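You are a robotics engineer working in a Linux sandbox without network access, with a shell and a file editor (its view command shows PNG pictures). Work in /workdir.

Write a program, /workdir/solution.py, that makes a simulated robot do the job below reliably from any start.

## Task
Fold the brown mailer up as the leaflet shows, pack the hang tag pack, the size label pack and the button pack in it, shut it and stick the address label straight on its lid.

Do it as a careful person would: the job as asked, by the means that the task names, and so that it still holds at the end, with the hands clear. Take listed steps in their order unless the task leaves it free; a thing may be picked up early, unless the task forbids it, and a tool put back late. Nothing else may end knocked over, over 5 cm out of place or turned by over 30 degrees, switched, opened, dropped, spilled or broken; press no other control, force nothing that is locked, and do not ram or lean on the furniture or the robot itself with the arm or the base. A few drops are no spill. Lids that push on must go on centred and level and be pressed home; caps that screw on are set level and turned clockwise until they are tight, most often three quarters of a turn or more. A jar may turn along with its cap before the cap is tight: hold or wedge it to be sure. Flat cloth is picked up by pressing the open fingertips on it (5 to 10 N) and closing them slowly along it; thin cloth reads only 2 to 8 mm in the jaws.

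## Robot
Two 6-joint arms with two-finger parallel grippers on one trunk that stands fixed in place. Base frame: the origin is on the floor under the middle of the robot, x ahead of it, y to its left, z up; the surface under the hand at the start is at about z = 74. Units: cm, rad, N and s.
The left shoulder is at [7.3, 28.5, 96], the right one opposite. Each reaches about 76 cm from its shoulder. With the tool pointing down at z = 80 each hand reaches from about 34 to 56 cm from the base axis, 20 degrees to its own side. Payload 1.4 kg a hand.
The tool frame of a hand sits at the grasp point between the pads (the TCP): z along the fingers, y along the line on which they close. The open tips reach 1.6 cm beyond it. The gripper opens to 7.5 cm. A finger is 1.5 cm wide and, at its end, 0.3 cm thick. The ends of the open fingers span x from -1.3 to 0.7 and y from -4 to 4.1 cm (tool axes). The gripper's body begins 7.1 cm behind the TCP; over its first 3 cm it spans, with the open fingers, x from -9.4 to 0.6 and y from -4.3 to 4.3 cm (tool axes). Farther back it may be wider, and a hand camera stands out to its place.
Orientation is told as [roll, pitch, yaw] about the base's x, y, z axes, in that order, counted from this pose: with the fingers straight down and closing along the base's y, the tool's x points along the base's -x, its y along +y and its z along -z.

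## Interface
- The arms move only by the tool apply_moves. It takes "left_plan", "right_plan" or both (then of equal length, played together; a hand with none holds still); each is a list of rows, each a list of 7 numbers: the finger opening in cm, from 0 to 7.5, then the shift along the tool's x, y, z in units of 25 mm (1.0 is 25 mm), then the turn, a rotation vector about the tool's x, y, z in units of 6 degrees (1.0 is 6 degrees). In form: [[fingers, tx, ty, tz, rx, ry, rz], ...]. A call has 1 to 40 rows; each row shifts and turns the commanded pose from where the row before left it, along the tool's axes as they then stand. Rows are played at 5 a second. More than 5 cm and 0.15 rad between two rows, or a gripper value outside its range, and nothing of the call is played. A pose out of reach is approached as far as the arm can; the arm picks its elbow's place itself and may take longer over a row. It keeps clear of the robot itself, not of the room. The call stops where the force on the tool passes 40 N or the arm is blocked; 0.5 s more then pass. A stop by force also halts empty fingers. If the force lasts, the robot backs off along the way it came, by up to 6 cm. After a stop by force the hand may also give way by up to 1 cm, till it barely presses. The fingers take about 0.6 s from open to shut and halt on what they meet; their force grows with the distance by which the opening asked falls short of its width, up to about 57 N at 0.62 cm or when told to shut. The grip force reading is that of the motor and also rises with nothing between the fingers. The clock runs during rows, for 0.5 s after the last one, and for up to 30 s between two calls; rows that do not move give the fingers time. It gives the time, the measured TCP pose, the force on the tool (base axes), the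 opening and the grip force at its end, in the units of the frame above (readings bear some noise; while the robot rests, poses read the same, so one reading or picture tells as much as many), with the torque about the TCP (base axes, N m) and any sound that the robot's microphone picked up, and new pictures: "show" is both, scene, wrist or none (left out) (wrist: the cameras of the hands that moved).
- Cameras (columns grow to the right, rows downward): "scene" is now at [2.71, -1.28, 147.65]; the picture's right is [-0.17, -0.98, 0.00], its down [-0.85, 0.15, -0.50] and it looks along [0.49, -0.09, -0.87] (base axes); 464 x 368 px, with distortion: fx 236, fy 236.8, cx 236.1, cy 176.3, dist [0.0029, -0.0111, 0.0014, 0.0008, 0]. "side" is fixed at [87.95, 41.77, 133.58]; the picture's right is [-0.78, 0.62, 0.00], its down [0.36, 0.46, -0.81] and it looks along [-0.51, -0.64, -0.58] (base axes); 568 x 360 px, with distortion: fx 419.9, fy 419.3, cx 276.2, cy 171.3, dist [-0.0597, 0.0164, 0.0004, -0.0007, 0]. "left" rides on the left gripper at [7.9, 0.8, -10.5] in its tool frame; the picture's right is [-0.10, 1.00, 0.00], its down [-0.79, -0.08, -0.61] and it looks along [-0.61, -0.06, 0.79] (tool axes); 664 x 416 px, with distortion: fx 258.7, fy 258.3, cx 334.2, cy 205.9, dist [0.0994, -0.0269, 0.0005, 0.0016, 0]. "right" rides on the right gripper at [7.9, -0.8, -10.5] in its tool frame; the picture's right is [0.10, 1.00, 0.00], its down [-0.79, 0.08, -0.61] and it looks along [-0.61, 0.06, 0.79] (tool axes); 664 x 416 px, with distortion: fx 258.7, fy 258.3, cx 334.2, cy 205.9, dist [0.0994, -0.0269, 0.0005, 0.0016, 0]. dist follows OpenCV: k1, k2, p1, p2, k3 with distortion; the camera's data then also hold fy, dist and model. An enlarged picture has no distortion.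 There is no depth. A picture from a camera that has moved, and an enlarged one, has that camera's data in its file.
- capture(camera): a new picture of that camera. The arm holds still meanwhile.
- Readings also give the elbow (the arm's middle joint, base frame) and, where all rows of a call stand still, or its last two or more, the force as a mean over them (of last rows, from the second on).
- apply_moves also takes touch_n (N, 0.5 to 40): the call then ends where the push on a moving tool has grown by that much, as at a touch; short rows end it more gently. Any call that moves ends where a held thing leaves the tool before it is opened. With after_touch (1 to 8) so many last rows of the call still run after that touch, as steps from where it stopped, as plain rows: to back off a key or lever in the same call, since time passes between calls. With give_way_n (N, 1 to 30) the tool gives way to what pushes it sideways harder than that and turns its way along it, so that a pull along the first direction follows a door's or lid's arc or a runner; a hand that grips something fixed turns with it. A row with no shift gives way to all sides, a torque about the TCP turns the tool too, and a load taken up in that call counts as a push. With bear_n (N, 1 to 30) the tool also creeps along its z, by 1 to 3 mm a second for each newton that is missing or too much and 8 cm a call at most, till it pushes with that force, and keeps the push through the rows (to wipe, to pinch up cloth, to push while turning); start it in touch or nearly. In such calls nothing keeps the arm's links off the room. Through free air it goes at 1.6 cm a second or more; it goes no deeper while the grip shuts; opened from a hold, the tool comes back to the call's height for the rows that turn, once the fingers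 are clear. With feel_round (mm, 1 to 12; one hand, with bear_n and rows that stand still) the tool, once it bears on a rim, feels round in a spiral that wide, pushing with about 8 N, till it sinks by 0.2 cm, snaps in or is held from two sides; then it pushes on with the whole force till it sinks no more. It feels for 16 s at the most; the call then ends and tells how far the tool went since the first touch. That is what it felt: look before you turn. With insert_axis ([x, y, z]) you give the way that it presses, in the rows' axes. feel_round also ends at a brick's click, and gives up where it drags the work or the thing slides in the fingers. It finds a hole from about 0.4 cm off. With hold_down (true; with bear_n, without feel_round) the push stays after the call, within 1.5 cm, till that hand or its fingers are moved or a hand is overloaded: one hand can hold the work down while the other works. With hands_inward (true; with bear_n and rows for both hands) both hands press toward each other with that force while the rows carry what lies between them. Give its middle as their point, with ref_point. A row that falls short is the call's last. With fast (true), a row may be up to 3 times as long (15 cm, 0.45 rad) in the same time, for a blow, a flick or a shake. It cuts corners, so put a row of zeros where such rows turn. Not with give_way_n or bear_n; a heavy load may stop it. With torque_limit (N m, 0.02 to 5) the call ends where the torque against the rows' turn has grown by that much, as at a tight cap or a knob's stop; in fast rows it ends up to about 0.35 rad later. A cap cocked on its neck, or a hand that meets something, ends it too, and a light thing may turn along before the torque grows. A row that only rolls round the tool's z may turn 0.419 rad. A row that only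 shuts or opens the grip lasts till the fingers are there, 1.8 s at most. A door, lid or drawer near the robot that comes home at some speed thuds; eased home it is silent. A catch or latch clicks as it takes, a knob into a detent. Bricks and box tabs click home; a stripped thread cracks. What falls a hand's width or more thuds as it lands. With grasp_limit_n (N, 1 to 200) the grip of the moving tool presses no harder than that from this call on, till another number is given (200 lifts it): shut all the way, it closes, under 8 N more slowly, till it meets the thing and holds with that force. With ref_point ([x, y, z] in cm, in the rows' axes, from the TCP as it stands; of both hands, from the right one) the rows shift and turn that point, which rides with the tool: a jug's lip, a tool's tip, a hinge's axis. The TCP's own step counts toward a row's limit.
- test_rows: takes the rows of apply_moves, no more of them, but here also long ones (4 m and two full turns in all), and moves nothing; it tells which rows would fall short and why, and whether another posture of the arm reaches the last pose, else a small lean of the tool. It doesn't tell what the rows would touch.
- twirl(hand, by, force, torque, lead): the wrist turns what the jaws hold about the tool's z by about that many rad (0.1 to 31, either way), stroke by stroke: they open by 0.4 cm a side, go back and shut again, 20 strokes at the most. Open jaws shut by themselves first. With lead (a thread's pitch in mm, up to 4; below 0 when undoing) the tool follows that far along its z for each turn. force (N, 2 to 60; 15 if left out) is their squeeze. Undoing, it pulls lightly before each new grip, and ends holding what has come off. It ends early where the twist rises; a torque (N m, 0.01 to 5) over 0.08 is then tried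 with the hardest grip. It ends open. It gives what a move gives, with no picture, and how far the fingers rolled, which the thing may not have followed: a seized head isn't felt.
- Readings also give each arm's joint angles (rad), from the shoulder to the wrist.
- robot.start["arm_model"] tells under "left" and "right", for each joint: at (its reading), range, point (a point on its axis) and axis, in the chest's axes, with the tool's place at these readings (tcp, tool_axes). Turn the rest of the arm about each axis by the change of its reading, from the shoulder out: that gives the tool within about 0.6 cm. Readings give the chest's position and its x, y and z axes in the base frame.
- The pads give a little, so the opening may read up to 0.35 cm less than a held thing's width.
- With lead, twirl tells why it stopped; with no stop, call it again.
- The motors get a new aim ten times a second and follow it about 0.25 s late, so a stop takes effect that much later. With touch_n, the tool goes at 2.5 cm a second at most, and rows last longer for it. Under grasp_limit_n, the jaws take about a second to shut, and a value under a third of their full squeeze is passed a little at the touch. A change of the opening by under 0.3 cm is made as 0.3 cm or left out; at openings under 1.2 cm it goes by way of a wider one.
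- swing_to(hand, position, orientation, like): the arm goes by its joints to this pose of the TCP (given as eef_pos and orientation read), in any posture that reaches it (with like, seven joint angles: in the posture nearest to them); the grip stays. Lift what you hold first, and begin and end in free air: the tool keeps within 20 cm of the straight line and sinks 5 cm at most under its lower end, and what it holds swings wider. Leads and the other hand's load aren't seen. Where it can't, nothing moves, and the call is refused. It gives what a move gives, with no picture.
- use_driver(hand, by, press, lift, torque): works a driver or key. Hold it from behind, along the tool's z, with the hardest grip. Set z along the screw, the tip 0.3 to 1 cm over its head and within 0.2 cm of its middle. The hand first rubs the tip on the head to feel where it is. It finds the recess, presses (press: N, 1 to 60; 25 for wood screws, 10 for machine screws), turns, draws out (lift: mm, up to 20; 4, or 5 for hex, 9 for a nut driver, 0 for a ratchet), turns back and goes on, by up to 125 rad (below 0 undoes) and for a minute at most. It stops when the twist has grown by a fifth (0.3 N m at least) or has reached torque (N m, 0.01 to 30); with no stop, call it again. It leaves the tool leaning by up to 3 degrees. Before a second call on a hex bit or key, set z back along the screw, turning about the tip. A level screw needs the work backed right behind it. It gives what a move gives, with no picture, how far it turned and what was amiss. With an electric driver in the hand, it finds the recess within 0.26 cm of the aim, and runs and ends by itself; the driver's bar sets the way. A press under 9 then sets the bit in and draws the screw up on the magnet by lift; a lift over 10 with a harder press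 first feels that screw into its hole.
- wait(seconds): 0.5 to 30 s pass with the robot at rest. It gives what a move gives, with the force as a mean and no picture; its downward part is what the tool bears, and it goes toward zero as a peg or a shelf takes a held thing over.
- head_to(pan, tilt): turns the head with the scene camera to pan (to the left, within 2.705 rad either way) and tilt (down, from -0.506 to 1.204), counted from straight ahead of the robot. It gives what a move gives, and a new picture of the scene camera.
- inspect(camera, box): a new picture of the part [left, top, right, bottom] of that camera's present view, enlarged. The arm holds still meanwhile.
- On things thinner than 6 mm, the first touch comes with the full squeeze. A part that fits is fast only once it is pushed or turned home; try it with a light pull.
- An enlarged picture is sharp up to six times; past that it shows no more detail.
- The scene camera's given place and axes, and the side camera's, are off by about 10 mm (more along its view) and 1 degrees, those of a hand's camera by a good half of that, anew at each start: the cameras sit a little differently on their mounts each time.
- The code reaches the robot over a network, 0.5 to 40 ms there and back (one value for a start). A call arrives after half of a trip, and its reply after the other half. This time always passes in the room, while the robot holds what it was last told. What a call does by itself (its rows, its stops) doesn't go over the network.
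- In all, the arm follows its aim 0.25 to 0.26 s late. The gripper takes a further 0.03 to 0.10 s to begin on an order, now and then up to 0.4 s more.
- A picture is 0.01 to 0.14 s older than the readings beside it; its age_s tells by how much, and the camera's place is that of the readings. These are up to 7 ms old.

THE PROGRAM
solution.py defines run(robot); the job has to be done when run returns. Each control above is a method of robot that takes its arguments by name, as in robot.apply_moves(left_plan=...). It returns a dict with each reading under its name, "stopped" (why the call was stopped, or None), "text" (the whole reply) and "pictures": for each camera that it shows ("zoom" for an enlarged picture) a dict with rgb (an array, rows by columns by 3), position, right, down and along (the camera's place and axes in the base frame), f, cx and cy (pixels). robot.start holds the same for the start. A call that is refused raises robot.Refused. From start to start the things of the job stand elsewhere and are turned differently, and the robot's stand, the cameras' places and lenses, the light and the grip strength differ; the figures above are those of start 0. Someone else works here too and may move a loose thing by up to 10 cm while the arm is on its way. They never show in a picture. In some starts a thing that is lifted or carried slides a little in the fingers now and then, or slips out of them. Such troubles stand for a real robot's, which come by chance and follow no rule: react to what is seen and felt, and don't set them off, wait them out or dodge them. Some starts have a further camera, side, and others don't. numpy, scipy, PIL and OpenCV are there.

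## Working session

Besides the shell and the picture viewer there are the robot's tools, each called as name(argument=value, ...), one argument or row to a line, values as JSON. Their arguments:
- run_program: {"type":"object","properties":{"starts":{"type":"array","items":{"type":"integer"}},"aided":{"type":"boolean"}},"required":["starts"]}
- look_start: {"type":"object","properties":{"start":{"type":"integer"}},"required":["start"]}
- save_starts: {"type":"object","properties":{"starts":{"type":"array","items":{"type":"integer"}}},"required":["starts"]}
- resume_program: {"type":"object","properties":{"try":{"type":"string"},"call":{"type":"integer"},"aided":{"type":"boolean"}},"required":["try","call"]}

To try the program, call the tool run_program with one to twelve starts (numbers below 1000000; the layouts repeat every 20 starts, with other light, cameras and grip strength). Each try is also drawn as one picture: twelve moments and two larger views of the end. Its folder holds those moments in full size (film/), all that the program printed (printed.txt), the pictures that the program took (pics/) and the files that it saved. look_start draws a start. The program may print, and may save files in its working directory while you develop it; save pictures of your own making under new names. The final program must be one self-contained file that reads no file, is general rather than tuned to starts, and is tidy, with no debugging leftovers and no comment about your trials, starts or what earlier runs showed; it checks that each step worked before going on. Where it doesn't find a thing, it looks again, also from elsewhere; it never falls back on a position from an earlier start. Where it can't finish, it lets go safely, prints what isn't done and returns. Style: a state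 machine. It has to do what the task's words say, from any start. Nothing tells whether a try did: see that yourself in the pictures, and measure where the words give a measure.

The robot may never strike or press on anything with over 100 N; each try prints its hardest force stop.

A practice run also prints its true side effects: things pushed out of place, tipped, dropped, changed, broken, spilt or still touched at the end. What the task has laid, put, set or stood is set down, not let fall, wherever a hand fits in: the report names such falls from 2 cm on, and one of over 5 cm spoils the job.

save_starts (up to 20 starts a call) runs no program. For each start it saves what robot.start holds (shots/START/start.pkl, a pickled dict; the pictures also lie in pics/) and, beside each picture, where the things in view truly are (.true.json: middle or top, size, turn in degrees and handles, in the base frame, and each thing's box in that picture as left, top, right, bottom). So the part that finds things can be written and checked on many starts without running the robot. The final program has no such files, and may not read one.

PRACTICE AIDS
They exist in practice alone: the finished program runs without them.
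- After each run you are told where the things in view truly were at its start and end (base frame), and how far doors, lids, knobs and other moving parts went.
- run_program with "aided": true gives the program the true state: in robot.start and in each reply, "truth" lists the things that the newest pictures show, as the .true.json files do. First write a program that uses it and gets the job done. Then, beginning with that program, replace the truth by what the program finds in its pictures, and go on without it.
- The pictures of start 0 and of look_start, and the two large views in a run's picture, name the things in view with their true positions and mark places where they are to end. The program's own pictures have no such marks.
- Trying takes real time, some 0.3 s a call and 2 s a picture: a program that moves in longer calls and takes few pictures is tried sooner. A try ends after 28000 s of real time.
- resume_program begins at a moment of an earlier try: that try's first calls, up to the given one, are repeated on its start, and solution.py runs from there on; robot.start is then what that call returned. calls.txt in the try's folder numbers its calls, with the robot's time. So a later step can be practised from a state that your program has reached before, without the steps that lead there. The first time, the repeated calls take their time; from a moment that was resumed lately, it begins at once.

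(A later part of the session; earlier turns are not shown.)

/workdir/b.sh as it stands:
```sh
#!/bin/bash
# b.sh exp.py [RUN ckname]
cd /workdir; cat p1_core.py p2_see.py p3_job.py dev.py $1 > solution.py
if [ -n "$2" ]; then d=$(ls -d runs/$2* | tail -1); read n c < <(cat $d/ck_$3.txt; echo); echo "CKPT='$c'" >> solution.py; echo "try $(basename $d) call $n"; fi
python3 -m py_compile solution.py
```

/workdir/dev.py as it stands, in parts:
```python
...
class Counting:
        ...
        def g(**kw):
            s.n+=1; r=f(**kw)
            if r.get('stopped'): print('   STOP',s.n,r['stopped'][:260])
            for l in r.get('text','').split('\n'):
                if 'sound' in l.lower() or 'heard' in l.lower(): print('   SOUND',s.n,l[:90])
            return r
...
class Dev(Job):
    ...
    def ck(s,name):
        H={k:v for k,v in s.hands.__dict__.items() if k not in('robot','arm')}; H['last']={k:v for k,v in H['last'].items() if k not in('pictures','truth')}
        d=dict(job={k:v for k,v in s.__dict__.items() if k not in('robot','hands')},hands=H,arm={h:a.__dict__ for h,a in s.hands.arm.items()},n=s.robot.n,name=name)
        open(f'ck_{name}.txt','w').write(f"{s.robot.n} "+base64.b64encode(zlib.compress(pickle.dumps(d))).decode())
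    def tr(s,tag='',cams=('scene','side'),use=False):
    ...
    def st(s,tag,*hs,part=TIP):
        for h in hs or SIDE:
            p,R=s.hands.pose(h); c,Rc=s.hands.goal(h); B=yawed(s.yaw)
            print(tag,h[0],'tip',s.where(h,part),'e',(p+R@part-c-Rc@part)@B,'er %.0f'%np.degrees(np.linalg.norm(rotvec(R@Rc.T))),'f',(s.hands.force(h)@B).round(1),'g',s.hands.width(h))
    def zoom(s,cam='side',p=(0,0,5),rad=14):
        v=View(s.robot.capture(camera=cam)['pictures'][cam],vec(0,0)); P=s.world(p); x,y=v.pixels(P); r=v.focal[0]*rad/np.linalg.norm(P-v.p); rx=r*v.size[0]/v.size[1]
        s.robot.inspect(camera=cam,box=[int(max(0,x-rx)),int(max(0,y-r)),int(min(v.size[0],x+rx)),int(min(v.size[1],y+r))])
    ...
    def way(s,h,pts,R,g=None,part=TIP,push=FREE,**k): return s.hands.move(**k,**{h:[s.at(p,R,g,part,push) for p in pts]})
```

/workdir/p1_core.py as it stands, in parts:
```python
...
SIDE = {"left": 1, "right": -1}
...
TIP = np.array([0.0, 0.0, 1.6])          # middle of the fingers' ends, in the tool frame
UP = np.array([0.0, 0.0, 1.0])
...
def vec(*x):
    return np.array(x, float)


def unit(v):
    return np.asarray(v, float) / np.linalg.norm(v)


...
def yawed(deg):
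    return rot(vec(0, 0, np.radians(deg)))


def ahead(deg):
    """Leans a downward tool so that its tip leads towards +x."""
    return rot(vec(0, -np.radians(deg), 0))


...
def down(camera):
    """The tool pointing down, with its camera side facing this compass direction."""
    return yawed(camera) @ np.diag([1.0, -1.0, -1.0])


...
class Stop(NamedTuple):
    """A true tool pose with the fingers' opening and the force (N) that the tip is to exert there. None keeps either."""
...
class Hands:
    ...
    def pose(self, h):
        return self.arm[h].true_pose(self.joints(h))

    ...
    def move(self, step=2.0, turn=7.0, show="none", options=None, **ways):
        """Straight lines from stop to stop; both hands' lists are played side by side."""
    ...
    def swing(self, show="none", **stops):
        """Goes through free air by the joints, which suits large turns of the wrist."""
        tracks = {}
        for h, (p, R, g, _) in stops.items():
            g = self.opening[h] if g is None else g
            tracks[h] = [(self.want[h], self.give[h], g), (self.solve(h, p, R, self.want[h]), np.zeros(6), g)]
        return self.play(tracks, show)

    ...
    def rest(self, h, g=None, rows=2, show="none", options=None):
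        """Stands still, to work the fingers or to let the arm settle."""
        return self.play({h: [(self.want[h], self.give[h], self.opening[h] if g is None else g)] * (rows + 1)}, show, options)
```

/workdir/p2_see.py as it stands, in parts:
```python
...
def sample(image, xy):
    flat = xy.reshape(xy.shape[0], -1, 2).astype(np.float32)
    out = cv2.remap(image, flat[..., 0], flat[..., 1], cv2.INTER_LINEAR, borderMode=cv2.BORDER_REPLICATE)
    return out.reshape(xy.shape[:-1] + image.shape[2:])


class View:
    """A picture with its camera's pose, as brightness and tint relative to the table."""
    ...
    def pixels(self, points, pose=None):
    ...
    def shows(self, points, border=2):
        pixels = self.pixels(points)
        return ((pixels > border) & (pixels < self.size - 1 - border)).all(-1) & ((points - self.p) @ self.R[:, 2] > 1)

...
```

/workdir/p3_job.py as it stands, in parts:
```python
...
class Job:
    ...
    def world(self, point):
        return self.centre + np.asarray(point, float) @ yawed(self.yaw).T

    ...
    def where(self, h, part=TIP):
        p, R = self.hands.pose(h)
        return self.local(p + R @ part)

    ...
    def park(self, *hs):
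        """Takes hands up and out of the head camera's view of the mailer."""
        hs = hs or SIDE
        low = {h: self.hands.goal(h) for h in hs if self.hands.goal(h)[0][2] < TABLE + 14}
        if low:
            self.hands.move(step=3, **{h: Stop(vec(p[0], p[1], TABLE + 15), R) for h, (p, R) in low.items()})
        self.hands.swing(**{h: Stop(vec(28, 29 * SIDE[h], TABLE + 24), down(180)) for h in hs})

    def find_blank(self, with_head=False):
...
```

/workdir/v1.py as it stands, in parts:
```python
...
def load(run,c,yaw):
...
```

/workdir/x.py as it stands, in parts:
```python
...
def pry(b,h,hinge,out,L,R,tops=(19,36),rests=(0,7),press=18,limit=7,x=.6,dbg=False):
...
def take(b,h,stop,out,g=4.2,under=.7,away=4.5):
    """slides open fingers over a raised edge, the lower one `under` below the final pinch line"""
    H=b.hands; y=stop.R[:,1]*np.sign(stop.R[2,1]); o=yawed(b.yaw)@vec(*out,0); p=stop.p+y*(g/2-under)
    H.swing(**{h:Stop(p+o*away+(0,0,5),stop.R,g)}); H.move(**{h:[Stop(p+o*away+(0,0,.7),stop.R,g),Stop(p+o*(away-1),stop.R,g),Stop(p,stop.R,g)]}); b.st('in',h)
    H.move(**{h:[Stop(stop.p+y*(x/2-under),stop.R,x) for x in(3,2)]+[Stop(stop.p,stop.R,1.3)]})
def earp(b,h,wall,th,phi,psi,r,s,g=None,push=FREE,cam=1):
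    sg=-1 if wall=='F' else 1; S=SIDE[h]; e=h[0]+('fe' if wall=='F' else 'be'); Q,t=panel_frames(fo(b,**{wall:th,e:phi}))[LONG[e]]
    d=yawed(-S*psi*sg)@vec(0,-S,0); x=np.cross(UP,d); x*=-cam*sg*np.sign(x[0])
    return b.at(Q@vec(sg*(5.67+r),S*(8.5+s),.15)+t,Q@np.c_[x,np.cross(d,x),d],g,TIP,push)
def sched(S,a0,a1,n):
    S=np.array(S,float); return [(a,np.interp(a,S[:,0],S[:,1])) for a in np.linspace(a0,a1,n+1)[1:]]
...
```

resume_program(
  try="043_start9",
  call=66,
  aided=true,
)

```text
start 9: the program crashed; ended at 101 s after 0 calls; force stops 0; side effects: none; picture: runs/045_start9/film.png
truly, at the start (base frame, cm): brown mailer middle [39.2, 0.7, 74.1], turned -84.0 degrees; hang tag pack middle [48.7, -31.8, 74.8], turned 155.0 degrees; brown mailer inside top [39.6, 0.7, 74.3], turned -84.0 degrees; size label pack middle [55.3, -17.5, 74.8], turned -117.0 degrees; button pack middle [30.2, -20.9, 74.8], turned -93.0 degrees; address label middle [50.1, 25.4, 81.5], turned -56.0 degrees; brown mailer left front ear middle [29.4, 10.7, 74.1], turned to -0.0 degrees (shut 90.0, open 0.0); brown mailer left outer wall middle [37.9, 12.6, 74.1], turned to -0.0 degrees (shut 90.0, open 0.0); brown mailer left wall top middle [37.5, 16.1, 74.1], turned to 0.0 degrees (shut 90.0, open 0.0); brown mailer right inner wall middle [41.2, -18.1, 74.1], turned to 0.0 degrees (shut 90.0, open 0.0); brown mailer front wall middle [30.4, -0.2, 74.1], turned to 0.0 degrees (shut 90.0, open 0.0); brown mailer left inner wall middle [37.1, 19.5, 74.1], turned to 0.0 degrees (shut 90.0, open 0.0); brown mailer right front ear middle [31.7, -11.2, 74.1], turned to -0.0 degrees (shut 90.0, open 0.0); brown mailer right wall top middle [40.8, -14.7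, 74.1], turned to 0.0 degrees (shut 90.0, open 0.0); brown mailer right outer wall middle [40.4, -11.2, 74.1], turned to -0.0 degrees (shut 90.0, open 0.0); brown mailer left back ear middle [46.6, 12.5, 74.1], turned to 0.0 degrees (shut 90.0, open 0.0)
truly, at the end (base frame, cm): brown mailer middle [39.1, 0.9, 74.1], turned -84.0 degrees; hang tag pack middle [48.7, -31.8, 74.8], turned 155.0 degrees; brown mailer inside top [39.5, 1.0, 74.3], turned -84.0 degrees; size label pack middle [55.3, -17.5, 74.8], turned -117.0 degrees; button pack middle [30.2, -20.9, 74.8], turned -93.0 degrees; address label middle [50.1, 25.4, 81.5], turned -56.0 degrees; brown mailer right back ear middle [48.8, -8.9, 75.1], turned to 21.2 degrees (shut 90.0, open 0.0); brown mailer right outer wall middle [40.4, -11.0, 74.2], turned to 0.3 degrees (shut 90.0, open 0.0); brown mailer right wall top middle [40.7, -14.5, 74.2], turned to -0.0 degrees (shut 90.0, open 0.0); brown mailer right lid wing middle [57.5, -7.2, 74.2], turned to 0.5 degrees (shut 90.0, open 0.0); brown mailer back wall middle [47.8, 1.9, 74.1], turned to -0.0 degrees (shut 90.0, open 0.0); brown mailer right inner wall middle [41.1, -17.9, 74.2], turned to -0.0 degrees (shut 90.0, open 0.0); brown mailer lid middle [56.4, 2.8, 74.2], turned to 0.1 degrees (shut 90.0, open 0.0); brown mailer right front ear middle [31.6, -10.9, 74.2], turned to 0.0 degrees (shut 90.0, open 0.0); brown mailer front wall middle [30.4, 0.0, 74.2], turned to 0.0 degrees (shut 90.0, open 0.0); brown mailer tuck flap middle [64.6, 3.7, 74.2], turned to -0.0 degrees (shut 90.0, open 0.0)
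truly, parts that move: brown mailer left front ear turns from 90 (shut) to 0 (open) degrees: -0 at the start, -0 to -0 on the way, -0 at the end; brown mailer left outer wall turns from 90 (shut) to 0 (open) degrees: -0 at the start, -0 to -0 on the way, -0 at the end; brown mailer left wall top turns from 90 (shut) to 0 (open) degrees: 0 at the start, 0 to 0 on the way, 0 at the end; brown mailer right inner wall turns from 90 (shut) to 0 (open) degrees: 0 at the start, 0 to 0 on the way, -0 at the end; brown mailer front wall turns from 90 (shut) to 0 (open) degrees: 0 at the start, 0 to 0 on the way, 0 at the end; brown mailer left inner wall turns from 90 (shut) to 0 (open) degrees: 0 at the start, 0 to 0 on the way, 0 at the end; brown mailer right front ear turns from 90 (shut) to 0 (open) degrees: -0 at the start, -0 to -0 on the way, 0 at the end; brown mailer right wall top turns from 90 (shut) to 0 (open) degrees: 0 at the start, 0 to 0 on the way, -0 at the end
Traceback (most recent call last):
  File "solution.py", line 736, in run
    take(b,h,f1(0,35),(0,-1)); H.rest(h,0,1); b.st('grip',h); b.tr('in',[h])
    ~~~~^^^^^^^^^^^^^^^^^^^^^
  File "solution.py", line 724, in take
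    H.swing(**{h:Stop(p+o*away+(0,0,5),stop.R,g)}); H.move(**{h:[Stop(p+o*away+(0,0,.7),stop.R,g),Stop(p+o*(away-1),stop.R,g),Stop(p,stop.R,g)]}); b.st('in',h)
    ~~~~~~~^^^^^^^^^^^^^^^^^^^^^^^^^^^^^^^^^^^^^^^
  File "solution.py", line 250, in swing
    tracks[h] = [(self.want[h], self.give[h], g), (self.solve(h, p, R, self.want[h]), np.zeros(6), g)]
                                                   ~~~~~~~~~~^^^^^^^^^^^^^^^^^^^^^^^
  File "solution.py", line 224, in solve
    raise Trouble(f"the {h} hand does not reach {np.round(p, 1)}")
<run_path>.Trouble: the right hand does not reach [ 50.8 -12.2  82.8]
```

```bash
cd /workdir && cat geom.py | head -120 && cat chk.py off.py mon.py && ls shots/9 shots/9/pics && python3 - <<'EOF'
import json,glob
for s in range(20):
    T={}
    for f in glob.glob(f'shots/{s}/pics/*.true.json'):
        d=json.load(open(f)); d=d if isinstance(d,list) else d.get('things',d)
        for t in d: T[t['name']]=t
    print(s,[(k,T[k].get('centre',T[k].get('top')),T[k].get('yaw')) for k in T if k in('label feeder','shirt tray','leaflet','brown mailer') or 'leaf' in k])
EOF
```

```text
import numpy as np, cv2, pickle
from scipy.spatial import ConvexHull
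from scipy.spatial.transform import Rotation as Rot
from kin import Kin
def A(*x): return np.array(x,float)
def rv(v): return Rot.from_rotvec(v).as_matrix()
def mir(p): return p+[(u,-v) for u,v in p[::-1]]
PANELS={'base':(None,None,None,mir([(-5.67,8.83),(5.67,8.83)])),
 'F':('base',(-5.67,0),(0,1),mir([(-11.85,8.5),(-5.67,8.5)])),
 'B':('base',(5.67,0),(0,-1),mir([(5.67,8.5),(11.97,8.5)])),
 'lid':('B',(11.97,0),(0,-1),mir([(11.97,7.66),(22.95,7.66)])),
 'tk':('lid',(22.95,0),(0,-1),mir([(22.95,7.25),(26.2,7.25),(27.2,6.9),(28.1,6.),(28.45,5.)]))}
for n,s in(('l',1),('r',-1)):
    f=lambda p:[(u,s*v) for u,v in p]
    PANELS[n+'fe']=('F',(0,s*8.5),(s,0),f([(-6,8.5),(-6,13.55),(-10.1,13.55),(-11.6,11.2),(-11.7,8.5)]))
    PANELS[n+'be']=('B',(0,s*8.5),(s,0),f([(6,8.5),(6,13.55),(10.1,13.55),(11.6,11.2),(11.7,8.5)]))
    PANELS[n+'o']=('base',(0,s*8.83),(s,0),f([(-5.75,8.83),(-5.75,15.14),(5.75,15.14),(5.75,8.83)]))
    PANELS[n+'t']=(n+'o',(0,s*15.14),(s,0),f([(-5.5,15.14),(-5.5,15.81),(5.5,15.81),(5.5,15.14)]))
    PANELS[n+'i']=(n+'t',(0,s*15.81),(s,0),f([(-5.3,15.81),(-5.3,21.9),(5.3,21.9),(5.3,15.81)]))
    PANELS[n+'w']=('lid',(0,s*7.66),(s,0),f([(12.1,7.66),(12.6,9.4),(13.3,10.4),(15,12),(16.7,12.95),(20.3,12.95),(22.25,7.66)]))
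def box_frames(ang):
    F={}
    for n,(par,pt,ax,_) in PANELS.items():
        if par is None: F[n]=(np.eye(3),np.zeros(3)); continue
        R=rv(A(*ax,0)*np.radians(ang.get(n,0))); p=A(*pt,.15); Rp,tp=F[par]
        F[n]=(Rp@R,tp+Rp@(p-R@p))
    return F
class Cvx:
    def __init__(s,V,name='',ds=.6):
        s.name=name; V=np.array(V,float); h=ConvexHull(V); s.V=V; s.T=h.simplices; s.E=h.equations; S=[V]
        for t in V[h.simplices]:
            n=int(max(np.linalg.norm(t-np.roll(t,1,0),axis=1))/ds)+1; i,j=np.triu_indices(n+1); w=np.c_[i,j-i,n-j]/n; S.append(w@t)
        S=np.vstack(S); s.S=S[np.unique(np.round(S/(ds*.5)),axis=0,return_index=True)[1]]
    def at(s,R,t):
        o=object.__new__(Cvx); o.name=s.name; o.T=s.T; o.V=s.V@R.T+t; o.S=s.S@R.T+t; n=s.E[:,:3]@R.T; o.E=np.c_[n,s.E[:,3]-n@t]; return o
def cd(a,b,far=4):
    gap=np.linalg.norm(np.maximum(0,np.maximum(a.V.min(0)-b.V.max(0),b.V.min(0)-a.V.max(0))))
    if gap>far: return gap
    f=lambda a,b:(a.S@b.E[:,:3].T+b.E[:,3]).max(1).min()
    x,y=f(a,b),f(b,a)
    if min(x,y)<=0: return min(x,y)
    from scipy.spatial import cKDTree
    return max(gap,min(x,y),cKDTree(a.S).query(b.S)[0].min()-.25)
def dist(As,Bs,far=4): return min((cd(a,b,far),a.name,b.name) for a in As for b in Bs)
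def boxv(x,y,z): return [(a,b,c) for a in x for b in y for c in z]
def cyl(p,q,r,n=10):
    p,q=A(*p),A(*q); z=(q-p)/np.linalg.norm(q-p); x=np.cross(z,(.3,.5,.81)); x/=np.linalg.norm(x); y=np.cross(z,x)
    return [e+r*(x*np.cos(t)+y*np.sin(t)) for e in(p,q) for t in np.arange(n)*2*np.pi/n]
PC={n:Cvx([(u,v,z) for u,v in P[3] for z in(0,.3)],n,.5) for n,P in PANELS.items()}
def box(ang,c=(0,0,0),B=np.eye(3)):
    return [PC[n].at(B@R,B@t+c) for n,(R,t) in box_frames(ang).items()]
FING={}
for s in(1,-1):
    FING[s]=[Cvx([(x,s*y,z) for z,xs,ys in((1.6,(-.55,.65),(0,.24)),(-1.2,(-3,.65),(0,.75))) for x in xs for y in ys],'tip',.3),
      Cvx([(x,s*y,z) for z,xs,ys in((-1.2,(-3,.65),(0,.75)),(-4.5,(-6.2,.65),(.3,2.15)),(-5.7,(-7.5,.65),(.4,2.7))) for x in xs for y in ys],'fin'),
      Cvx(boxv((-9.4,.65),(s*.4,s*2.7),(-6.9,-5.7)),'mount')]
BODY=[Cvx(boxv((-9.2,.6),(-4.4,4.4),(-8.9,-6.9)),'body',1),Cvx(cyl((-4.3,0,-8.9),(-4.3,0,-15),3),'motor',1),Cvx(boxv((-9.3,-7.3),(-1.7,1.7),(-11,-9)),'conn',1)]
CAM={h:[Cvx([A(8.6,s*.85,-11.6)+rv((0,-.65,0))@v for v in np.array(boxv(*[(-1.1,1.1)]*3))],'cam'),Cvx(cyl((-1.3,0,-11.8),(8,s*.85,-11.8),.5,4),'stalk')] for h,s in(('left',1),('right',-1))}
def hand(h,p,R,g):
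    return [f.at(R,p+R[:,1]*s*g/2) for s in(1,-1) for f in FING[s]]+[b.at(R,p) for b in BODY+CAM[h]]
_S=pickle.load(open('/workdir/shots/12/start.pkl','rb')); K={h:Kin(_S['arm_model'][h]) for h in('left','right')}
U={'w':Cvx(cyl((0,0,-3),(0,0,9.5),3.),'wrist5',1.2),'p':Cvx(cyl((0,0,-4),(0,0,4),3.5),'wrist4',1.2),'l':Cvx(boxv((-3,3),(-3.3,3.3),(0,7.4)),'link4',1.2),'f':Cvx(cyl((0,0,0),(0,0,25),3.4),'fore',1.5),'u':Cvx(cyl((0,0,0),(0,0,26),3.6),'upper',1.5)}
def fr(z,y):
    z=z/np.linalg.norm(z); y=y-z*(y@z); y/=np.linalg.norm(y); return np.c_[np.cross(y,z),y,z]
def arm(h,p,R,g,q=None):
    q,e=K[h].ik(p,R,q); _,_,P,X=K[h].fk(q); out=P[4]-P[3]; o=X[4]*np.sign(out@X[4]); w=P[4]-o*(out@o)
    return hand(h,p,R,g)+[U['w'].at(fr(o,X[3]),w),U['p'].at(fr(X[3],o),P[3]),U['l'].at(fr(w-P[3],X[3]),P[3]),U['f'].at(fr(P[3]-P[2],X[3]),P[2]),U['u'].at(fr(P[2]-P[1],X[3]),P[1])],q,e
PLAT=[Cvx(boxv((-8,15.5),(-43,45),(78,86.3)),'platform',2)]
def render(groups,c,az,el,span=40,W=420,H=340):
    az,el=np.radians([az,el]); f=-A(np.cos(el)*np.cos(az),np.cos(el)*np.sin(az),np.sin(el)); r=A(-np.sin(az),np.cos(az),0); d=np.cross(f,r)
    im=np.full((H,W,3),235,np.uint8); Z=np.full((H,W),1e9); yy,xx=np.mgrid[:H,:W]; k=W/span
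    for parts,col in groups:
        for o in parts:
            P=(o.V-c)@np.c_[r,d,f]*k+(W/2,H/2,0)
            for t,e in zip(o.T,o.E):
                if e[:3]@f>-1e-3: continue
                T=P[t]; x0,y0=np.maximum(0,np.floor(T[:,:2].min(0))).astype(int); x1,y1=np.minimum((W,H),np.ceil(T[:,:2].max(0))+1).astype(int)
                if x1<=x0 or y1<=y0: continue
                M=np.c_[T[:,:2],np.ones(3)]
                if abs(np.linalg.det(M))<1e-3: continue
                w=np.stack([xx[y0:y1,x0:x1],yy[y0:y1,x0:x1],np.ones((y1-y0,x1-x0))],-1)@np.linalg.inv(M); z=w@T[:,2]; m=(w.min(-1)>-.01)&(z<Z[y0:y1,x0:x1])
                Z[y0:y1,x0:x1][m]=z[m]; im[y0:y1,x0:x1][m]=A(*col)*(.45+.55*abs(e[:3]@(-f*.7+(0.2,0.1,.45)))).clip(0,1)
    return im
def scene(ang,c,L=None,R=None,B=np.eye(3)):
    g=[(box(ang,c,B),(90,150,215))]
    if L: g.append((arm('left',*L)[0],(230,150,110)))
    if R: g.append((arm('right',*R)[0],(120,200,120)))
    return g
def sheet(ims,cols):
    ims=ims+[ims[0]*0]*(-len(ims)%cols); cv2.imwrite('/workdir/v/g.png',np.vstack([np.hstack(ims[i:i+cols]) for i in range(0,len(ims),cols)]))
from geom import *
import geom
from lib import *
def chk(tag,ang,L=None,R=None,c=(39,0,74),yaw=0,ims=None,views=((200,25),(270,10)),skip=()):
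    c=A(*c); B=Rz(yaw); bx=box(ang,c,B); o=tag; P={}; g=[(bx,(90,150,215))]
    for h,T,col in(('left',L,(230,150,110)),('right',R,(120,200,120))):
        if T is None: continue
        tip,Rr,gg=T; Rw=B@Rr; P[h],q,e=arm(h,c+B@A(*tip)-Rw@A(0,0,1.6),Rw,gg); g.append((P[h],col))
        m=np.minimum(q-K[h].lim[:,0],K[h].lim[:,1]-q); d=dist([p for p in P[h] if p.name!='tip'],[b for b in bx if b.name not in skip])
        zt=min(p.V[:,2].min() for p in P[h] if p.name not in('tip','fin'))-74
        o+=f' | {h[0]} ik{e:.1f} j{m.argmin()}:{m.min():.2f} box{d[0]:.1f}({d[1]},{d[2]}) pl{dist(P[h],PLAT)[0]:.1f} z{zt:.1f}'
    if len(P)==2: d=dist(P['left'],P['right']); o+=f' | LR {d[0]:.1f}({d[1]},{d[2]})'
    print(o)
    if ims is not None:
        for az,el in views: ims.append(render(g,c+(0,0,10),az,el,span=55))
import pickle
exec(open('/workdir/p1_core.py').read()); exec(open('/workdir/p2_see.py').read()); exec(open('/workdir/p3_job.py').read())
np.set_printoptions(precision=2,suppress=True,linewidth=200)
S=pickle.load(open('/workdir/shots/9/start.pkl','rb'))
class FR: start=S
H=Hands(FR)
import sys,glob,cv2,numpy as np
# mon.py run pattern cols width [i j k...]
d=sorted(glob.glob(f'/workdir/runs/{sys.argv[1]}*'))[-1]; f=sorted(sum([glob.glob(f'{d}/pics/*{p}*.png') for p in sys.argv[2].split(',')],[]))
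cols=int(sys.argv[3]); W=int(sys.argv[4])
if len(sys.argv)>5: f=eval('f['+sys.argv[5]+']') if ':' in sys.argv[5] else [f[int(i)] for i in sys.argv[5:]]
ims=[]
for x in f:
    i=cv2.imread(x); H=int(W*0.66); k=min(W/i.shape[1],H/i.shape[0]); i=cv2.resize(i,None,fx=k,fy=k,interpolation=cv2.INTER_AREA if k<1 else cv2.INTER_CUBIC)
    i=(255*(i/255.)**0.75).astype(np.uint8)
    o=np.zeros((H,W,3),np.uint8); o[:i.shape[0],:i.shape[1]]=i[:H,:W]; cv2.putText(o,x.split('/')[-1][:-4],(3,14),0,.5,(0,0,255),1); ims.append(o)
ims+=[ims[0]*0]*(-len(ims)%cols)
cv2.imwrite('/workdir/v/m.png',np.vstack([np.hstack(ims[r:r+cols]) for r in range(0,len(ims),cols)])); print(d,len(f))
shots/9:
pics
start.pkl

shots/9/pics:
000_left.json
000_left.png
000_left.true.json
000_right.json
000_right.png
000_right.true.json
000_scene.json
000_scene.png
000_scene.true.json
000_side.json
000_side.png
000_side.true.json
0 [('brown mailer', [36.6, -10.0, 74.1], -100.0)]
1 [('brown mailer', [36.6, 4.3, 74.1], -87.0)]
2 [('brown mailer', [25.5, -2.3, 74.1], -96.0)]
3 [('brown mailer', [34.1, -11.2, 74.1], -82.0)]
4 [('brown mailer', [38.0, -3.7, 74.1], -127.0)]
5 [('brown mailer', [33.2, 3.2, 74.1], -105.0)]
6 [('brown mailer', [42.5, 4.9, 74.1], -91.0)]
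7 [('brown mailer', [44.1, 2.3, 74.1], -88.0)]
8 [('brown mailer', [39.3, 2.0, 74.1], -83.0)]
9 [('brown mailer', [39.2, 0.7, 74.1], -84.0)]
10 [('brown mailer', [38.8, 2.1, 74.1], -89.0)]
11 [('brown mailer', [51.0, -2.3, 74.1], 30.0)]
12 [('brown mailer', [43.3, 2.2, 74.1], -95.0), ('shirt tray', [47.0, 51.5, 76.0], -90.0), ('label feeder', [54.0, 28.5, 77.7], -54.0)]
13 [('brown mailer', [26.7, 4.0, 74.1], -95.0)]
14 [('brown mailer', [41.5, -3.3, 74.1], -79.0)]
15 [('brown mailer', [31.3, -1.1, 74.1], -94.0)]
16 [('brown mailer', [38.9, 0.1, 74.1], -74.0), ('shirt tray', [52.0, 51.5, 76.0], -90.0)]
17 [('brown mailer', [25.3, 1.1, 74.1], -89.0)]
18 [('brown mailer', [33.7, 3.9, 74.1], -97.0)]
19 [('brown mailer', [34.7, -0.9, 74.1], -70.0)]
```

```bash
cd /workdir && cat > topv.py <<'EOF'
from off import *
ims=[]
for s in range(20):
    S=pickle.load(open(f'shots/{s}/start.pkl','rb')); P=S['pictures']
    x,y=np.mgrid[85:5:-.25,55:-50:-.25]; G=np.dstack([x,y,x*0+74])
    v=View(P['scene'],vec(0,0)); im=sample(v.rgb,v.pixels(G))*v.shows(G)[...,None]
    im=(255*(im/im.max())**.8).astype(np.uint8)[...,::-1].copy()
    for xx in(20,40,60,80): cv2.line(im,(0,int((85-xx)*4)),(420,int((85-xx)*4)),(255,0,0),1)
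    for yy in(-40,-20,0,20,40): cv2.line(im,(int((55-yy)*4),0),(int((55-yy)*4),320),(255,0,0),1)
    cv2.putText(im,str(s),(3,20),0,.7,(0,0,255),2); ims.append(im)
cv2.imwrite('v/g.png',np.vstack([np.hstack(ims[i:i+4]) for i in range(0,20,4)]))
EOF
python3 topv.py
```

```text
(no output)
```

View /workdir/v/g.png

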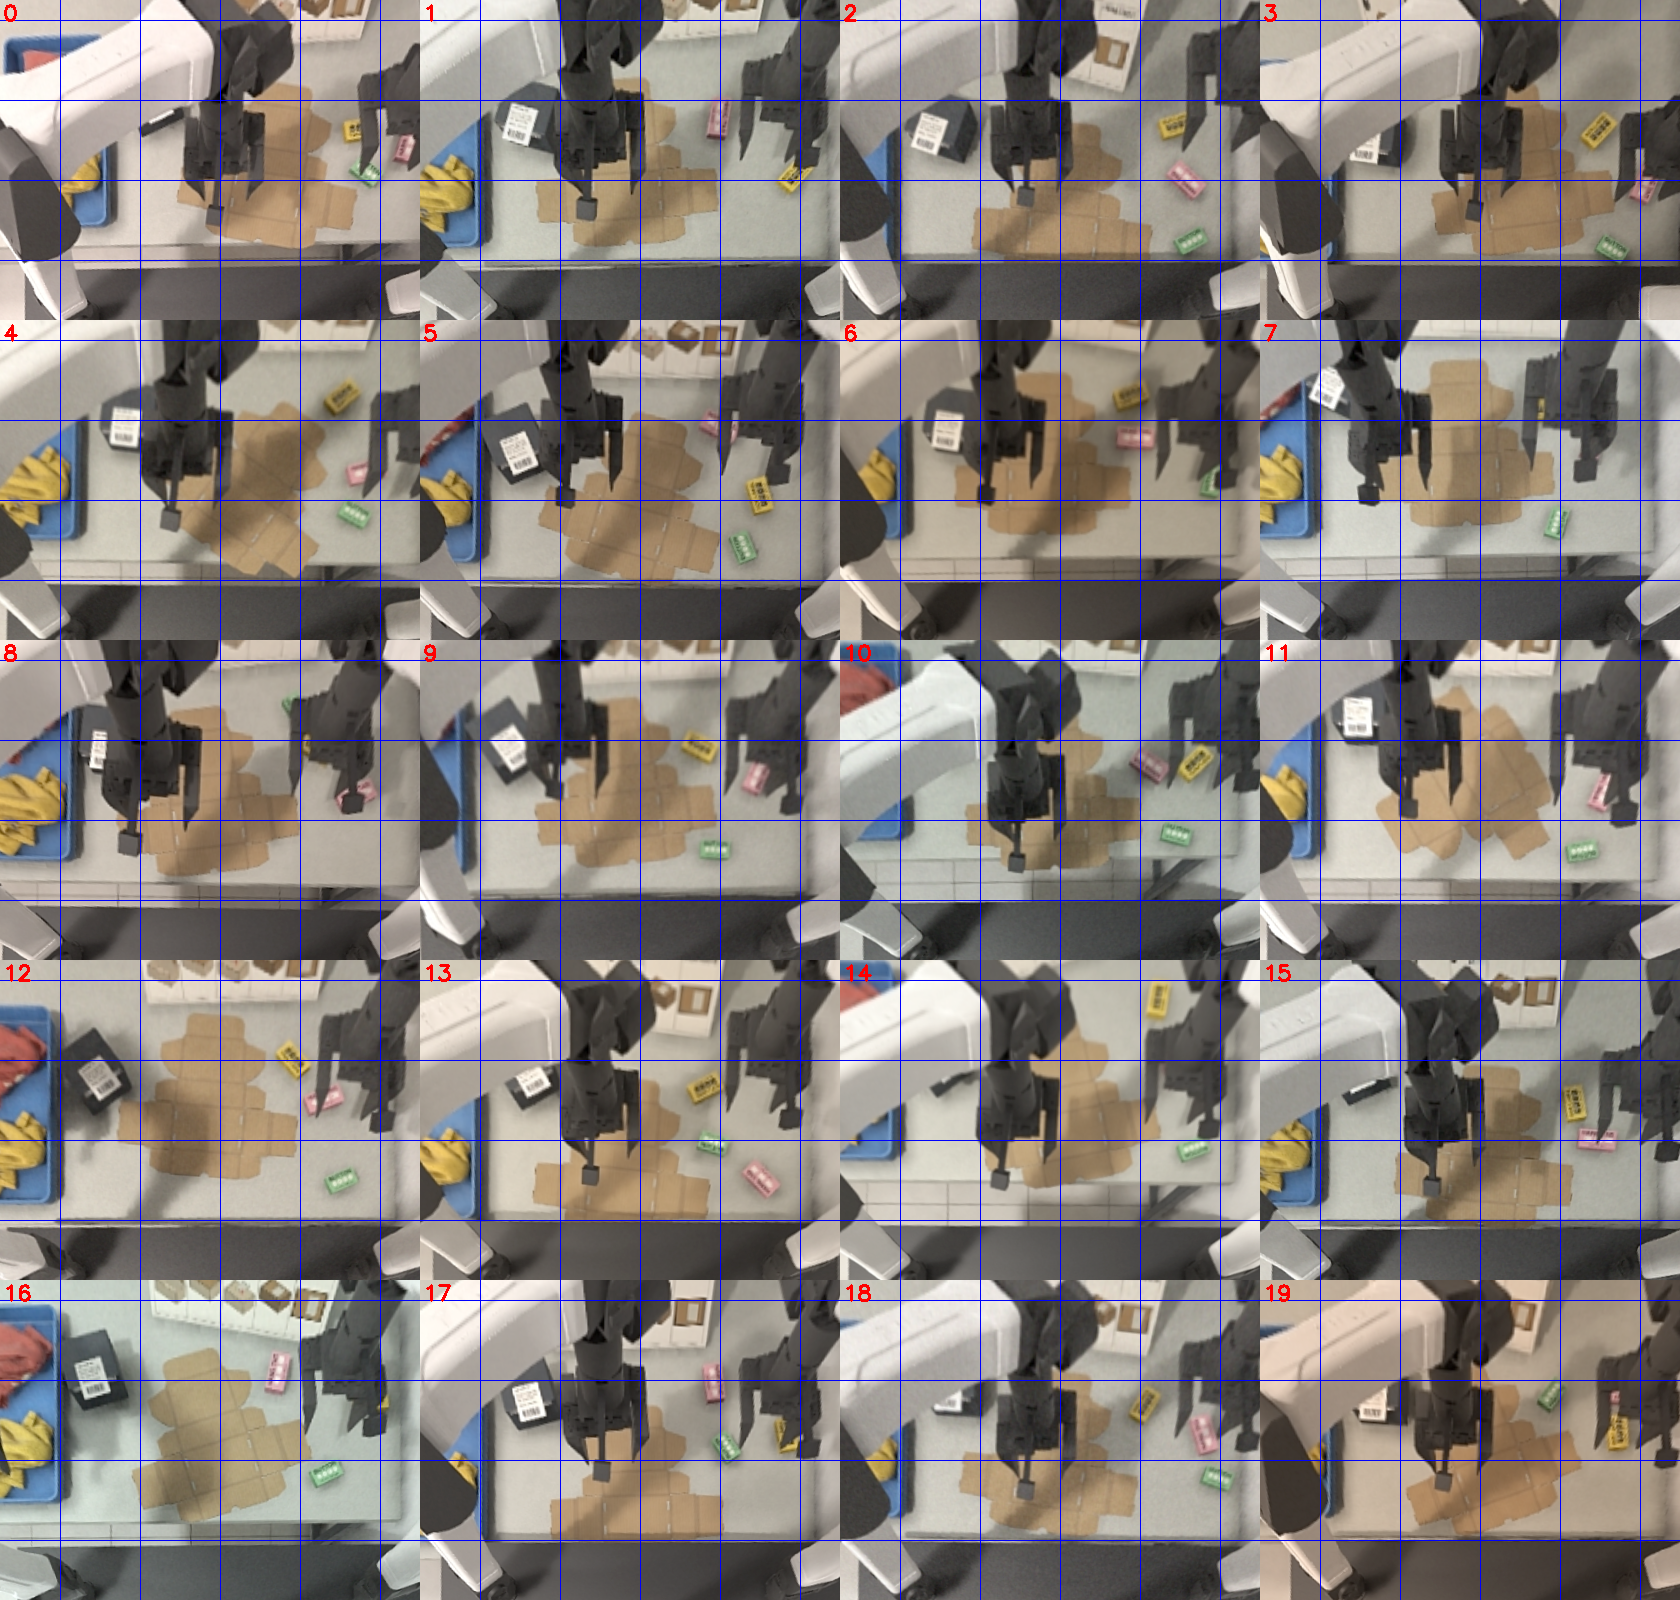

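```bash
cd /workdir && cat >> xl.py <<'EOF'
def drag(b,centre,yaw,n=4):
    H=b.hands; R=down(180); P={h:vec(0,13*SIDE[h],.3) for h in SIDE}
    H.swing(**{h:Stop(b.world(P[h]+(0,0,4))-R@TIP,R,0) for h in SIDE})
    H.move(**{h:[Stop(b.world(P[h]+(0,0,z))-R@TIP,R,0) for z in(1,.2,-.5,-1,-1)] for h in SIDE}); b.st('down')
    z={h:b.where(h)[2]+74 for h in SIDE}; c0,y0=b.centre,b.yaw; way={h:[] for h in SIDE}
    def spot(h,k): p=c0+k*(centre-c0)+yawed(y0+k*(yaw-y0))@P[h]; p[2]=z[h]; return p
    for h in SIDE:
        way[h].append(Stop(spot(h,0)-R@TIP,R,0,-n*UP))
        for k in np.linspace(0,1,7): way[h].append(Stop(spot(h,k)-R@TIP,R,0,n*(.8*unit(spot(h,k+.01)-spot(h,k))-UP)))
    H.move(step=1,**way); b.st('dragged')
    H.move(**{h:[Stop(H.pose(h)[0]+(0,0,k),R,0) for k in(0,5)] for h in SIDE}); b.centre,b.yaw=centre,yaw
EOF
cat > x1.py <<'EOF'
def run(robot):
    b=Dev(robot); H=b.hands; h='right'
    b.tr('start',use=True)
    drag(b,vec(37,3,74),-6); b.park(); print(b.find_blank(),b.centre,b.yaw); b.tr('dragged'); b.ck('std')
    pry(b,h,(8.3,-8.5),(0,-1),5.15,ahead(25)@down(180)); b.tr('pried',use=True); b.ck('bear')
EOF
cat xl.py x1.py > x.py; ./b.sh x.py 022 cal
```

```text
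try 022_start9 call 48
```

resume_program(
  try="022_start9",
  call=48,
  aided=true,
)

```text
start 9: the program ran to its end; ended at 113 s after 29 calls; force stops 0; side effects: none; picture: runs/046_start9/film.png
truly, at the start (base frame, cm): brown mailer middle [39.2, 0.7, 74.1], turned -84.0 degrees; hang tag pack middle [48.7, -31.8, 74.8], turned 155.0 degrees; brown mailer inside top [39.6, 0.7, 74.3], turned -84.0 degrees; size label pack middle [55.3, -17.5, 74.8], turned -117.0 degrees; button pack middle [30.2, -20.9, 74.8], turned -93.0 degrees; address label middle [50.1, 25.4, 81.5], turned -56.0 degrees; brown mailer left front ear middle [29.4, 10.7, 74.1], turned to -0.0 degrees (shut 90.0, open 0.0); brown mailer left outer wall middle [37.9, 12.6, 74.1], turned to -0.0 degrees (shut 90.0, open 0.0); brown mailer left wall top middle [37.5, 16.1, 74.1], turned to 0.0 degrees (shut 90.0, open 0.0); brown mailer right inner wall middle [41.2, -18.1, 74.1], turned to 0.0 degrees (shut 90.0, open 0.0); brown mailer front wall middle [30.4, -0.2, 74.1], turned to 0.0 degrees (shut 90.0, open 0.0); brown mailer left inner wall middle [37.1, 19.5, 74.1], turned to 0.0 degrees (shut 90.0, open 0.0); brown mailer right front ear middle [31.7, -11.2, 74.1], turned to -0.0 degrees (shut 90.0, open 0.0); brown mailer right wall top middle [40.8, -14.7, 74.1], turned to 0.0 degrees (shut 90.0, open 0.0); brown mailer right outer wall middle [40.4, -11.2, 74.1], turned to -0.0 degrees (shut 90.0, open 0.0); brown mailer left back ear middle [46.6, 12.5, 74.1], turned to 0.0 degrees (shut 90.0, open 0.0)
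truly, at the end (base frame, cm): brown mailer middle [36.7, 2.2, 74.1], turned -91.0 degrees; hang tag pack middle [48.7, -31.8, 74.8], turned 155.0 degrees; brown mailer inside top [37.1, 2.2, 74.3], turned -91.0 degrees; size label pack middle [55.3, -17.5, 74.8], turned -117.0 degrees; button pack middle [29.3, -21.0, 74.8], turned -84.0 degrees; address label middle [50.1, 25.4, 81.5], turned -56.0 degrees; brown mailer right back ear middle [45.3, -8.8, 74.9], turned to 18.6 degrees (shut 90.0, open 0.0); brown mailer right outer wall middle [36.6, -9.8, 74.2], turned to 0.2 degrees (shut 90.0, open 0.0); brown mailer right wall top middle [36.6, -13.3, 74.2], turned to 0.4 degrees (shut 90.0, open 0.0); brown mailer right lid wing middle [54.1, -8.0, 74.2], turned to 0.3 degrees (shut 90.0, open 0.0); brown mailer back wall middle [45.5, 2.1, 74.1], turned to 0.0 degrees (shut 90.0, open 0.0); brown mailer right inner wall middle [36.5, -16.7, 74.2], turned to 0.1 degrees (shut 90.0, open 0.0); brown mailer lid middle [54.2, 2.0, 74.2], turned to 0.0 degrees (shut 90.0, open 0.0); brown mailer right front ear middle [28.0, -8.7, 74.2], turned to 0.0 degrees (shut 90.0, open 0.0); brown mailer front wall middle [28.0, 2.3, 74.2], turned to 0.1 degrees (shut 90.0, open 0.0); brown mailer tuck flap middle [62.4, 2.0, 74.2], turned to -0.0 degrees (shut 90.0, open 0.0)
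truly, parts that move: brown mailer left front ear turns from 90 (shut) to 0 (open) degrees: -0 at the start, -0 to -0 on the way, 0 at the end; brown mailer left outer wall turns from 90 (shut) to 0 (open) degrees: -0 at the start, -0 to -0 on the way, -0 at the end; brown mailer left wall top turns from 90 (shut) to 0 (open) degrees: 0 at the start, 0 to 0.2 on the way, 0.2 at the end; brown mailer right inner wall turns from 90 (shut) to 0 (open) degrees: 0 at the start, 0 to 0.1 on the way, 0.1 at the end; brown mailer front wall turns from 90 (shut) to 0 (open) degrees: 0 at the start, 0 to 0.1 on the way, 0.1 at the end; brown mailer left inner wall turns from 90 (shut) to 0 (open) degrees: 0 at the start, 0 to 0 on the way, -0 at the end; brown mailer right front ear turns from 90 (shut) to 0 (open) degrees: -0 at the start, -0 to -0 on the way, 0 at the end; brown mailer right wall top turns from 90 (shut) to 0 (open) degrees: 0 at the start, 0 to 0.4 on the way, 0.4 at the end
>> start ([39.2, 0.7, 74.1], 6.0, 0) 
down l tip [ 0.12 12.92  0.27] e [ 0.12 -0.08  0.97] er 0 f [ 0.5 -1.  -5.8] g 0.0
down r tip [  0.25 -13.05   0.34] e [ 0.24 -0.05  1.04] er 0 f [ 0.2  0.6 -4.7] g 0.0
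dragged l tip [-0.63 14.48  0.32] e [-0.47  0.64  0.05] er 2 f [-0.6  1.6 -5. ] g 0.0
dragged r tip [ -5.49 -11.22   0.45] e [0.43 0.28 0.1 ] er 1 f [-3.5  0.4 -4.1] g 0.0
0.9830747531734838 [37.74  3.12 74.  ] 0.009615044307496221
>> dragged ([36.7, 1.7, 74.2], -1.0, 0) 
shut r tip [ 8.1  -6.74  0.21] e [-0.2   0.06 -0.09] er 1 f [ -0.1  -0.6 -17.3] g 7.3
turned r tip [ 8.05 -6.77  0.23] e [-0.05  0.22 -0.16] er 2 f [  0.2  -0.8 -16.6] g 6.62
>>  ([36.8, 1.6, 74.2], -1.0, 0) rbe=6
shut r tip [ 7.49 -7.02  0.21] e [-0.82 -0.03 -0.09] er 2 f [  1.2  -0.5 -19. ] g 6.91
turned r tip [ 7.25 -7.92  0.35] e [-0.24 -0.24 -0.44] er 1 f [  0.1   0.3 -16.7] g 4.83
>> pried ([36.7, 2.2, 74.1], -1.0, 0) rbe=19
```

```bash
cd /workdir && cat > x1.py <<'EOF'
def run(robot):
    b=Dev(robot); H=b.hands; h='right'; dn=vec(0,0,-4); print(b.gauge)
    B1=[(0,35),(30,36),(50,44),(68,60)]; B2=[(30,30),(60,15),(90,2),(120,-5),(140,-13),(158,-20)]
    f1=lambda a,p,**k: earp(b,h,'B',a,p,5,3,2.8,**k); f2=lambda a,p,**k: earp(b,h,'B',a,p,31,3.7,3.2,**k)
    take(b,h,f1(0,35),(0,-1)); H.rest(h,0,1); b.st('grip',h); b.tr('in',[h])
    H.move(right=[f1(*x,push=dn) for x in sched(B1,0,68,5)]); b.st('68',h); b.tr('',['side']); b.zoom(p=(6,-8,4),rad=14)
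    H.move(right=[f1(*x,push=dn/2) for x in sched(B1,68,31,3)]); H.rest(h,1.5,1); H.move(right=f2(30,30)); b.tr('regrip',[h,'side'])
    H.rest(h,0,1); b.st('grip',h); b.ck('b2')
    for a0,a1 in((30,90),(90,130),(130,158)):
        H.move(right=[f2(*x,push=dn) for x in sched(B2,a0,a1,4)]); b.st(str(a1),h); b.tr('',['side']); b.zoom(p=(3,-8,5),rad=16)
    H.move(right=[f2(*x,push=dn/2) for x in sched(B2,158,86,5)]); H.rest(h,1.5,1); s=f2(86,4); H.move(right=Stop(s.p-5*s.R[:,2],s.R)); b.tr('rel',use=True); b.ck('B'); b.zoom(p=(3,0,8),rad=20)
EOF
cat xl.py x1.py > x.py; ./b.sh x.py 046 bear
```

```text
try 046_start9 call 77
```

resume_program(
  try="046_start9",
  call=77,
  aided=true,
)

```text
start 9: the program ran to its end; ended at 141 s after 34 calls; force stops 1, the hardest at 43 N; side effects: none; picture: runs/047_start9/film.png
truly, at the start (base frame, cm): brown mailer middle [39.2, 0.7, 74.1], turned -84.0 degrees; hang tag pack middle [48.7, -31.8, 74.8], turned 155.0 degrees; brown mailer inside top [39.6, 0.7, 74.3], turned -84.0 degrees; size label pack middle [55.3, -17.5, 74.8], turned -117.0 degrees; button pack middle [30.2, -20.9, 74.8], turned -93.0 degrees; address label middle [50.1, 25.4, 81.5], turned -56.0 degrees; brown mailer left front ear middle [29.4, 10.7, 74.1], turned to -0.0 degrees (shut 90.0, open 0.0); brown mailer left outer wall middle [37.9, 12.6, 74.1], turned to -0.0 degrees (shut 90.0, open 0.0); brown mailer left wall top middle [37.5, 16.1, 74.1], turned to 0.0 degrees (shut 90.0, open 0.0); brown mailer right inner wall middle [41.2, -18.1, 74.1], turned to 0.0 degrees (shut 90.0, open 0.0); brown mailer front wall middle [30.4, -0.2, 74.1], turned to 0.0 degrees (shut 90.0, open 0.0); brown mailer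 left inner wall middle [37.1, 19.5, 74.1], turned to 0.0 degrees (shut 90.0, open 0.0); brown mailer right front ear middle [31.7, -11.2, 74.1], turned to -0.0 degrees (shut 90.0, open 0.0); brown mailer right wall top middle [40.8, -14.7, 74.1], turned to 0.0 degrees (shut 90.0, open 0.0); brown mailer right outer wall middle [40.4, -11.2, 74.1], turned to -0.0 degrees (shut 90.0, open 0.0); brown mailer left back ear middle [46.6, 12.5, 74.1], turned to 0.0 degrees (shut 90.0, open 0.0)
truly, at the end (base frame, cm): brown mailer middle [35.0, 2.9, 74.1], turned -88.0 degrees; hang tag pack middle [48.7, -31.8, 74.8], turned 155.0 degrees; brown mailer inside top [35.4, 2.9, 74.3], turned -88.0 degrees; size label pack middle [55.3, -17.5, 74.8], turned -117.0 degrees; button pack middle [27.1, -20.2, 74.8], turned -72.0 degrees; address label middle [50.1, 25.4, 81.5], turned -56.0 degrees; brown mailer right back ear middle [41.9, -7.9, 77.1], turned to 3.3 degrees (shut 90.0, open 0.0); brown mailer right inner wall middle [35.8, -16.0, 74.2], turned to 0.1 degrees (shut 90.0, open 0.0); brown mailer right wall top middle [35.7, -12.6, 74.2], turned to 0.4 degrees (shut 90.0, open 0.0); brown mailer right lid wing middle [44.6, -6.8, 85.4], turned to 0.3 degrees (shut 90.0, open 0.0); brown mailer right outer wall middle [35.5, -9.1, 74.2], turned to 0.3 degrees (shut 90.0, open 0.0); brown mailer right front ear middle [26.8, -8.5, 74.3], turned to 1.2 degrees (shut 90.0, open 0.0); brown mailer back wall middle [41.6, 3.1, 77.2], turned to 72.6 degrees (shut 90.0, open 0.0); brown mailer lid middle [44.2, 3.2, 85.4], turned to -0.2 degrees (shut 90.0, open 0.0); brown mailer tuck flap middle [46.7, 3.3, 93.3], turned to -0.0 degrees (shut 90.0, open 0.0); brown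 mailer front wall middle [26.2, 2.5, 74.2], turned to 1.1 degrees (shut 90.0, open 0.0)
truly, parts that move: brown mailer left front ear turns from 90 (shut) to 0 (open) degrees: -0 at the start, -0 to -0 on the way, 0 at the end; brown mailer left outer wall turns from 90 (shut) to 0 (open) degrees: -0 at the start, -0 to -0 on the way, -0 at the end; brown mailer left wall top turns from 90 (shut) to 0 (open) degrees: 0 at the start, 0 to 0.2 on the way, 0.2 at the end; brown mailer right inner wall turns from 90 (shut) to 0 (open) degrees: 0 at the start, 0 to 0.1 on the way, 0.1 at the end; brown mailer front wall turns from 90 (shut) to 0 (open) degrees: 0 at the start, 0 to 7.5 on the way, 1.1 at the end; brown mailer left inner wall turns from 90 (shut) to 0 (open) degrees: 0 at the start, 0 to 0 on the way, -0 at the end; brown mailer right front ear turns from 90 (shut) to 0 (open) degrees: -0 at the start, -0 to 1.3 on the way, 1.2 at the end; brown mailer right wall top turns from 90 (shut) to 0 (open) degrees: 0 at the start, 0 to 0.4 on the way, 0.4 at the end
(array([0.96, 1.5 , 0.  ]), np.float64(0.7957768790373052))
in r tip [  8.72 -10.19   2.98] e [ 0.06 -0.2   0.07] er 0 f [ 0.1  0.8 -0.6] g 4.19
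grip r tip [  8.82 -10.45   2.4 ] e [0.14 0.34 0.64] er 1 f [-0.6 -1.  -1.1] g 0.19
>> in ([36.7, 3.4, 74.2], 0.0, 0) rbe=33
   STOP 83 stopped in row 12 (right hand): the force on the tool passed its limit at 43 N (the readings are from after the stop); the commanded pose is now the measured one
68 r tip [ 5.54 -9.61  7.26] e [ 0.  0. -0.] er 0 f [0. 0. 0.] g 0.19
>>  ([39.0, 3.2, 75.9], -5.0, 11) F=4 B=60 rbe=54
>> regrip ([37.7, 3.2, 74.2], -2.0, 0) F=1 B=24 rbe=23
grip r tip [  7.7  -11.47   3.26] e [-0.37 -0.2  -0.12] er 3 f [ 1.  -0.1 -1. ] g 0.19
90 r tip [  4.94 -12.15   2.91] e [-0.62 -0.45 -0.94] er 4 f [ 1.5  0.3 -3.8] g 0.19
>>  ([35.4, 2.7, 74.3], 3.0, 1) F=1 B=86 rbe=7
130 r tip [  2.96 -11.74   2.75] e [-0.72 -0.08 -0.56] er 3 f [ 2.3  0.8 -4.5] g 0.19
>>  ([34.5, 3.5, 74.2], -2.0, 0) B=126 rbe=-9
158 r tip [  2.54 -10.99   4.09] e [-0.11  0.52  1.54] er 6 f [  6.6   3.7 -11.3] g 0.29
>>  ([34.0, 3.9, 74.9], 1.0, 7) F=8 B=144 rbe=-14 ro=2
>> rel ([35.0, 2.9, 74.1], 2.0, 0) F=1 B=73 rfe=1 rbe=3
```

```bash
cd /workdir && python3 mon.py 047 zoom,right 3 520
```

```text
/workdir/runs/047_start9 7
```

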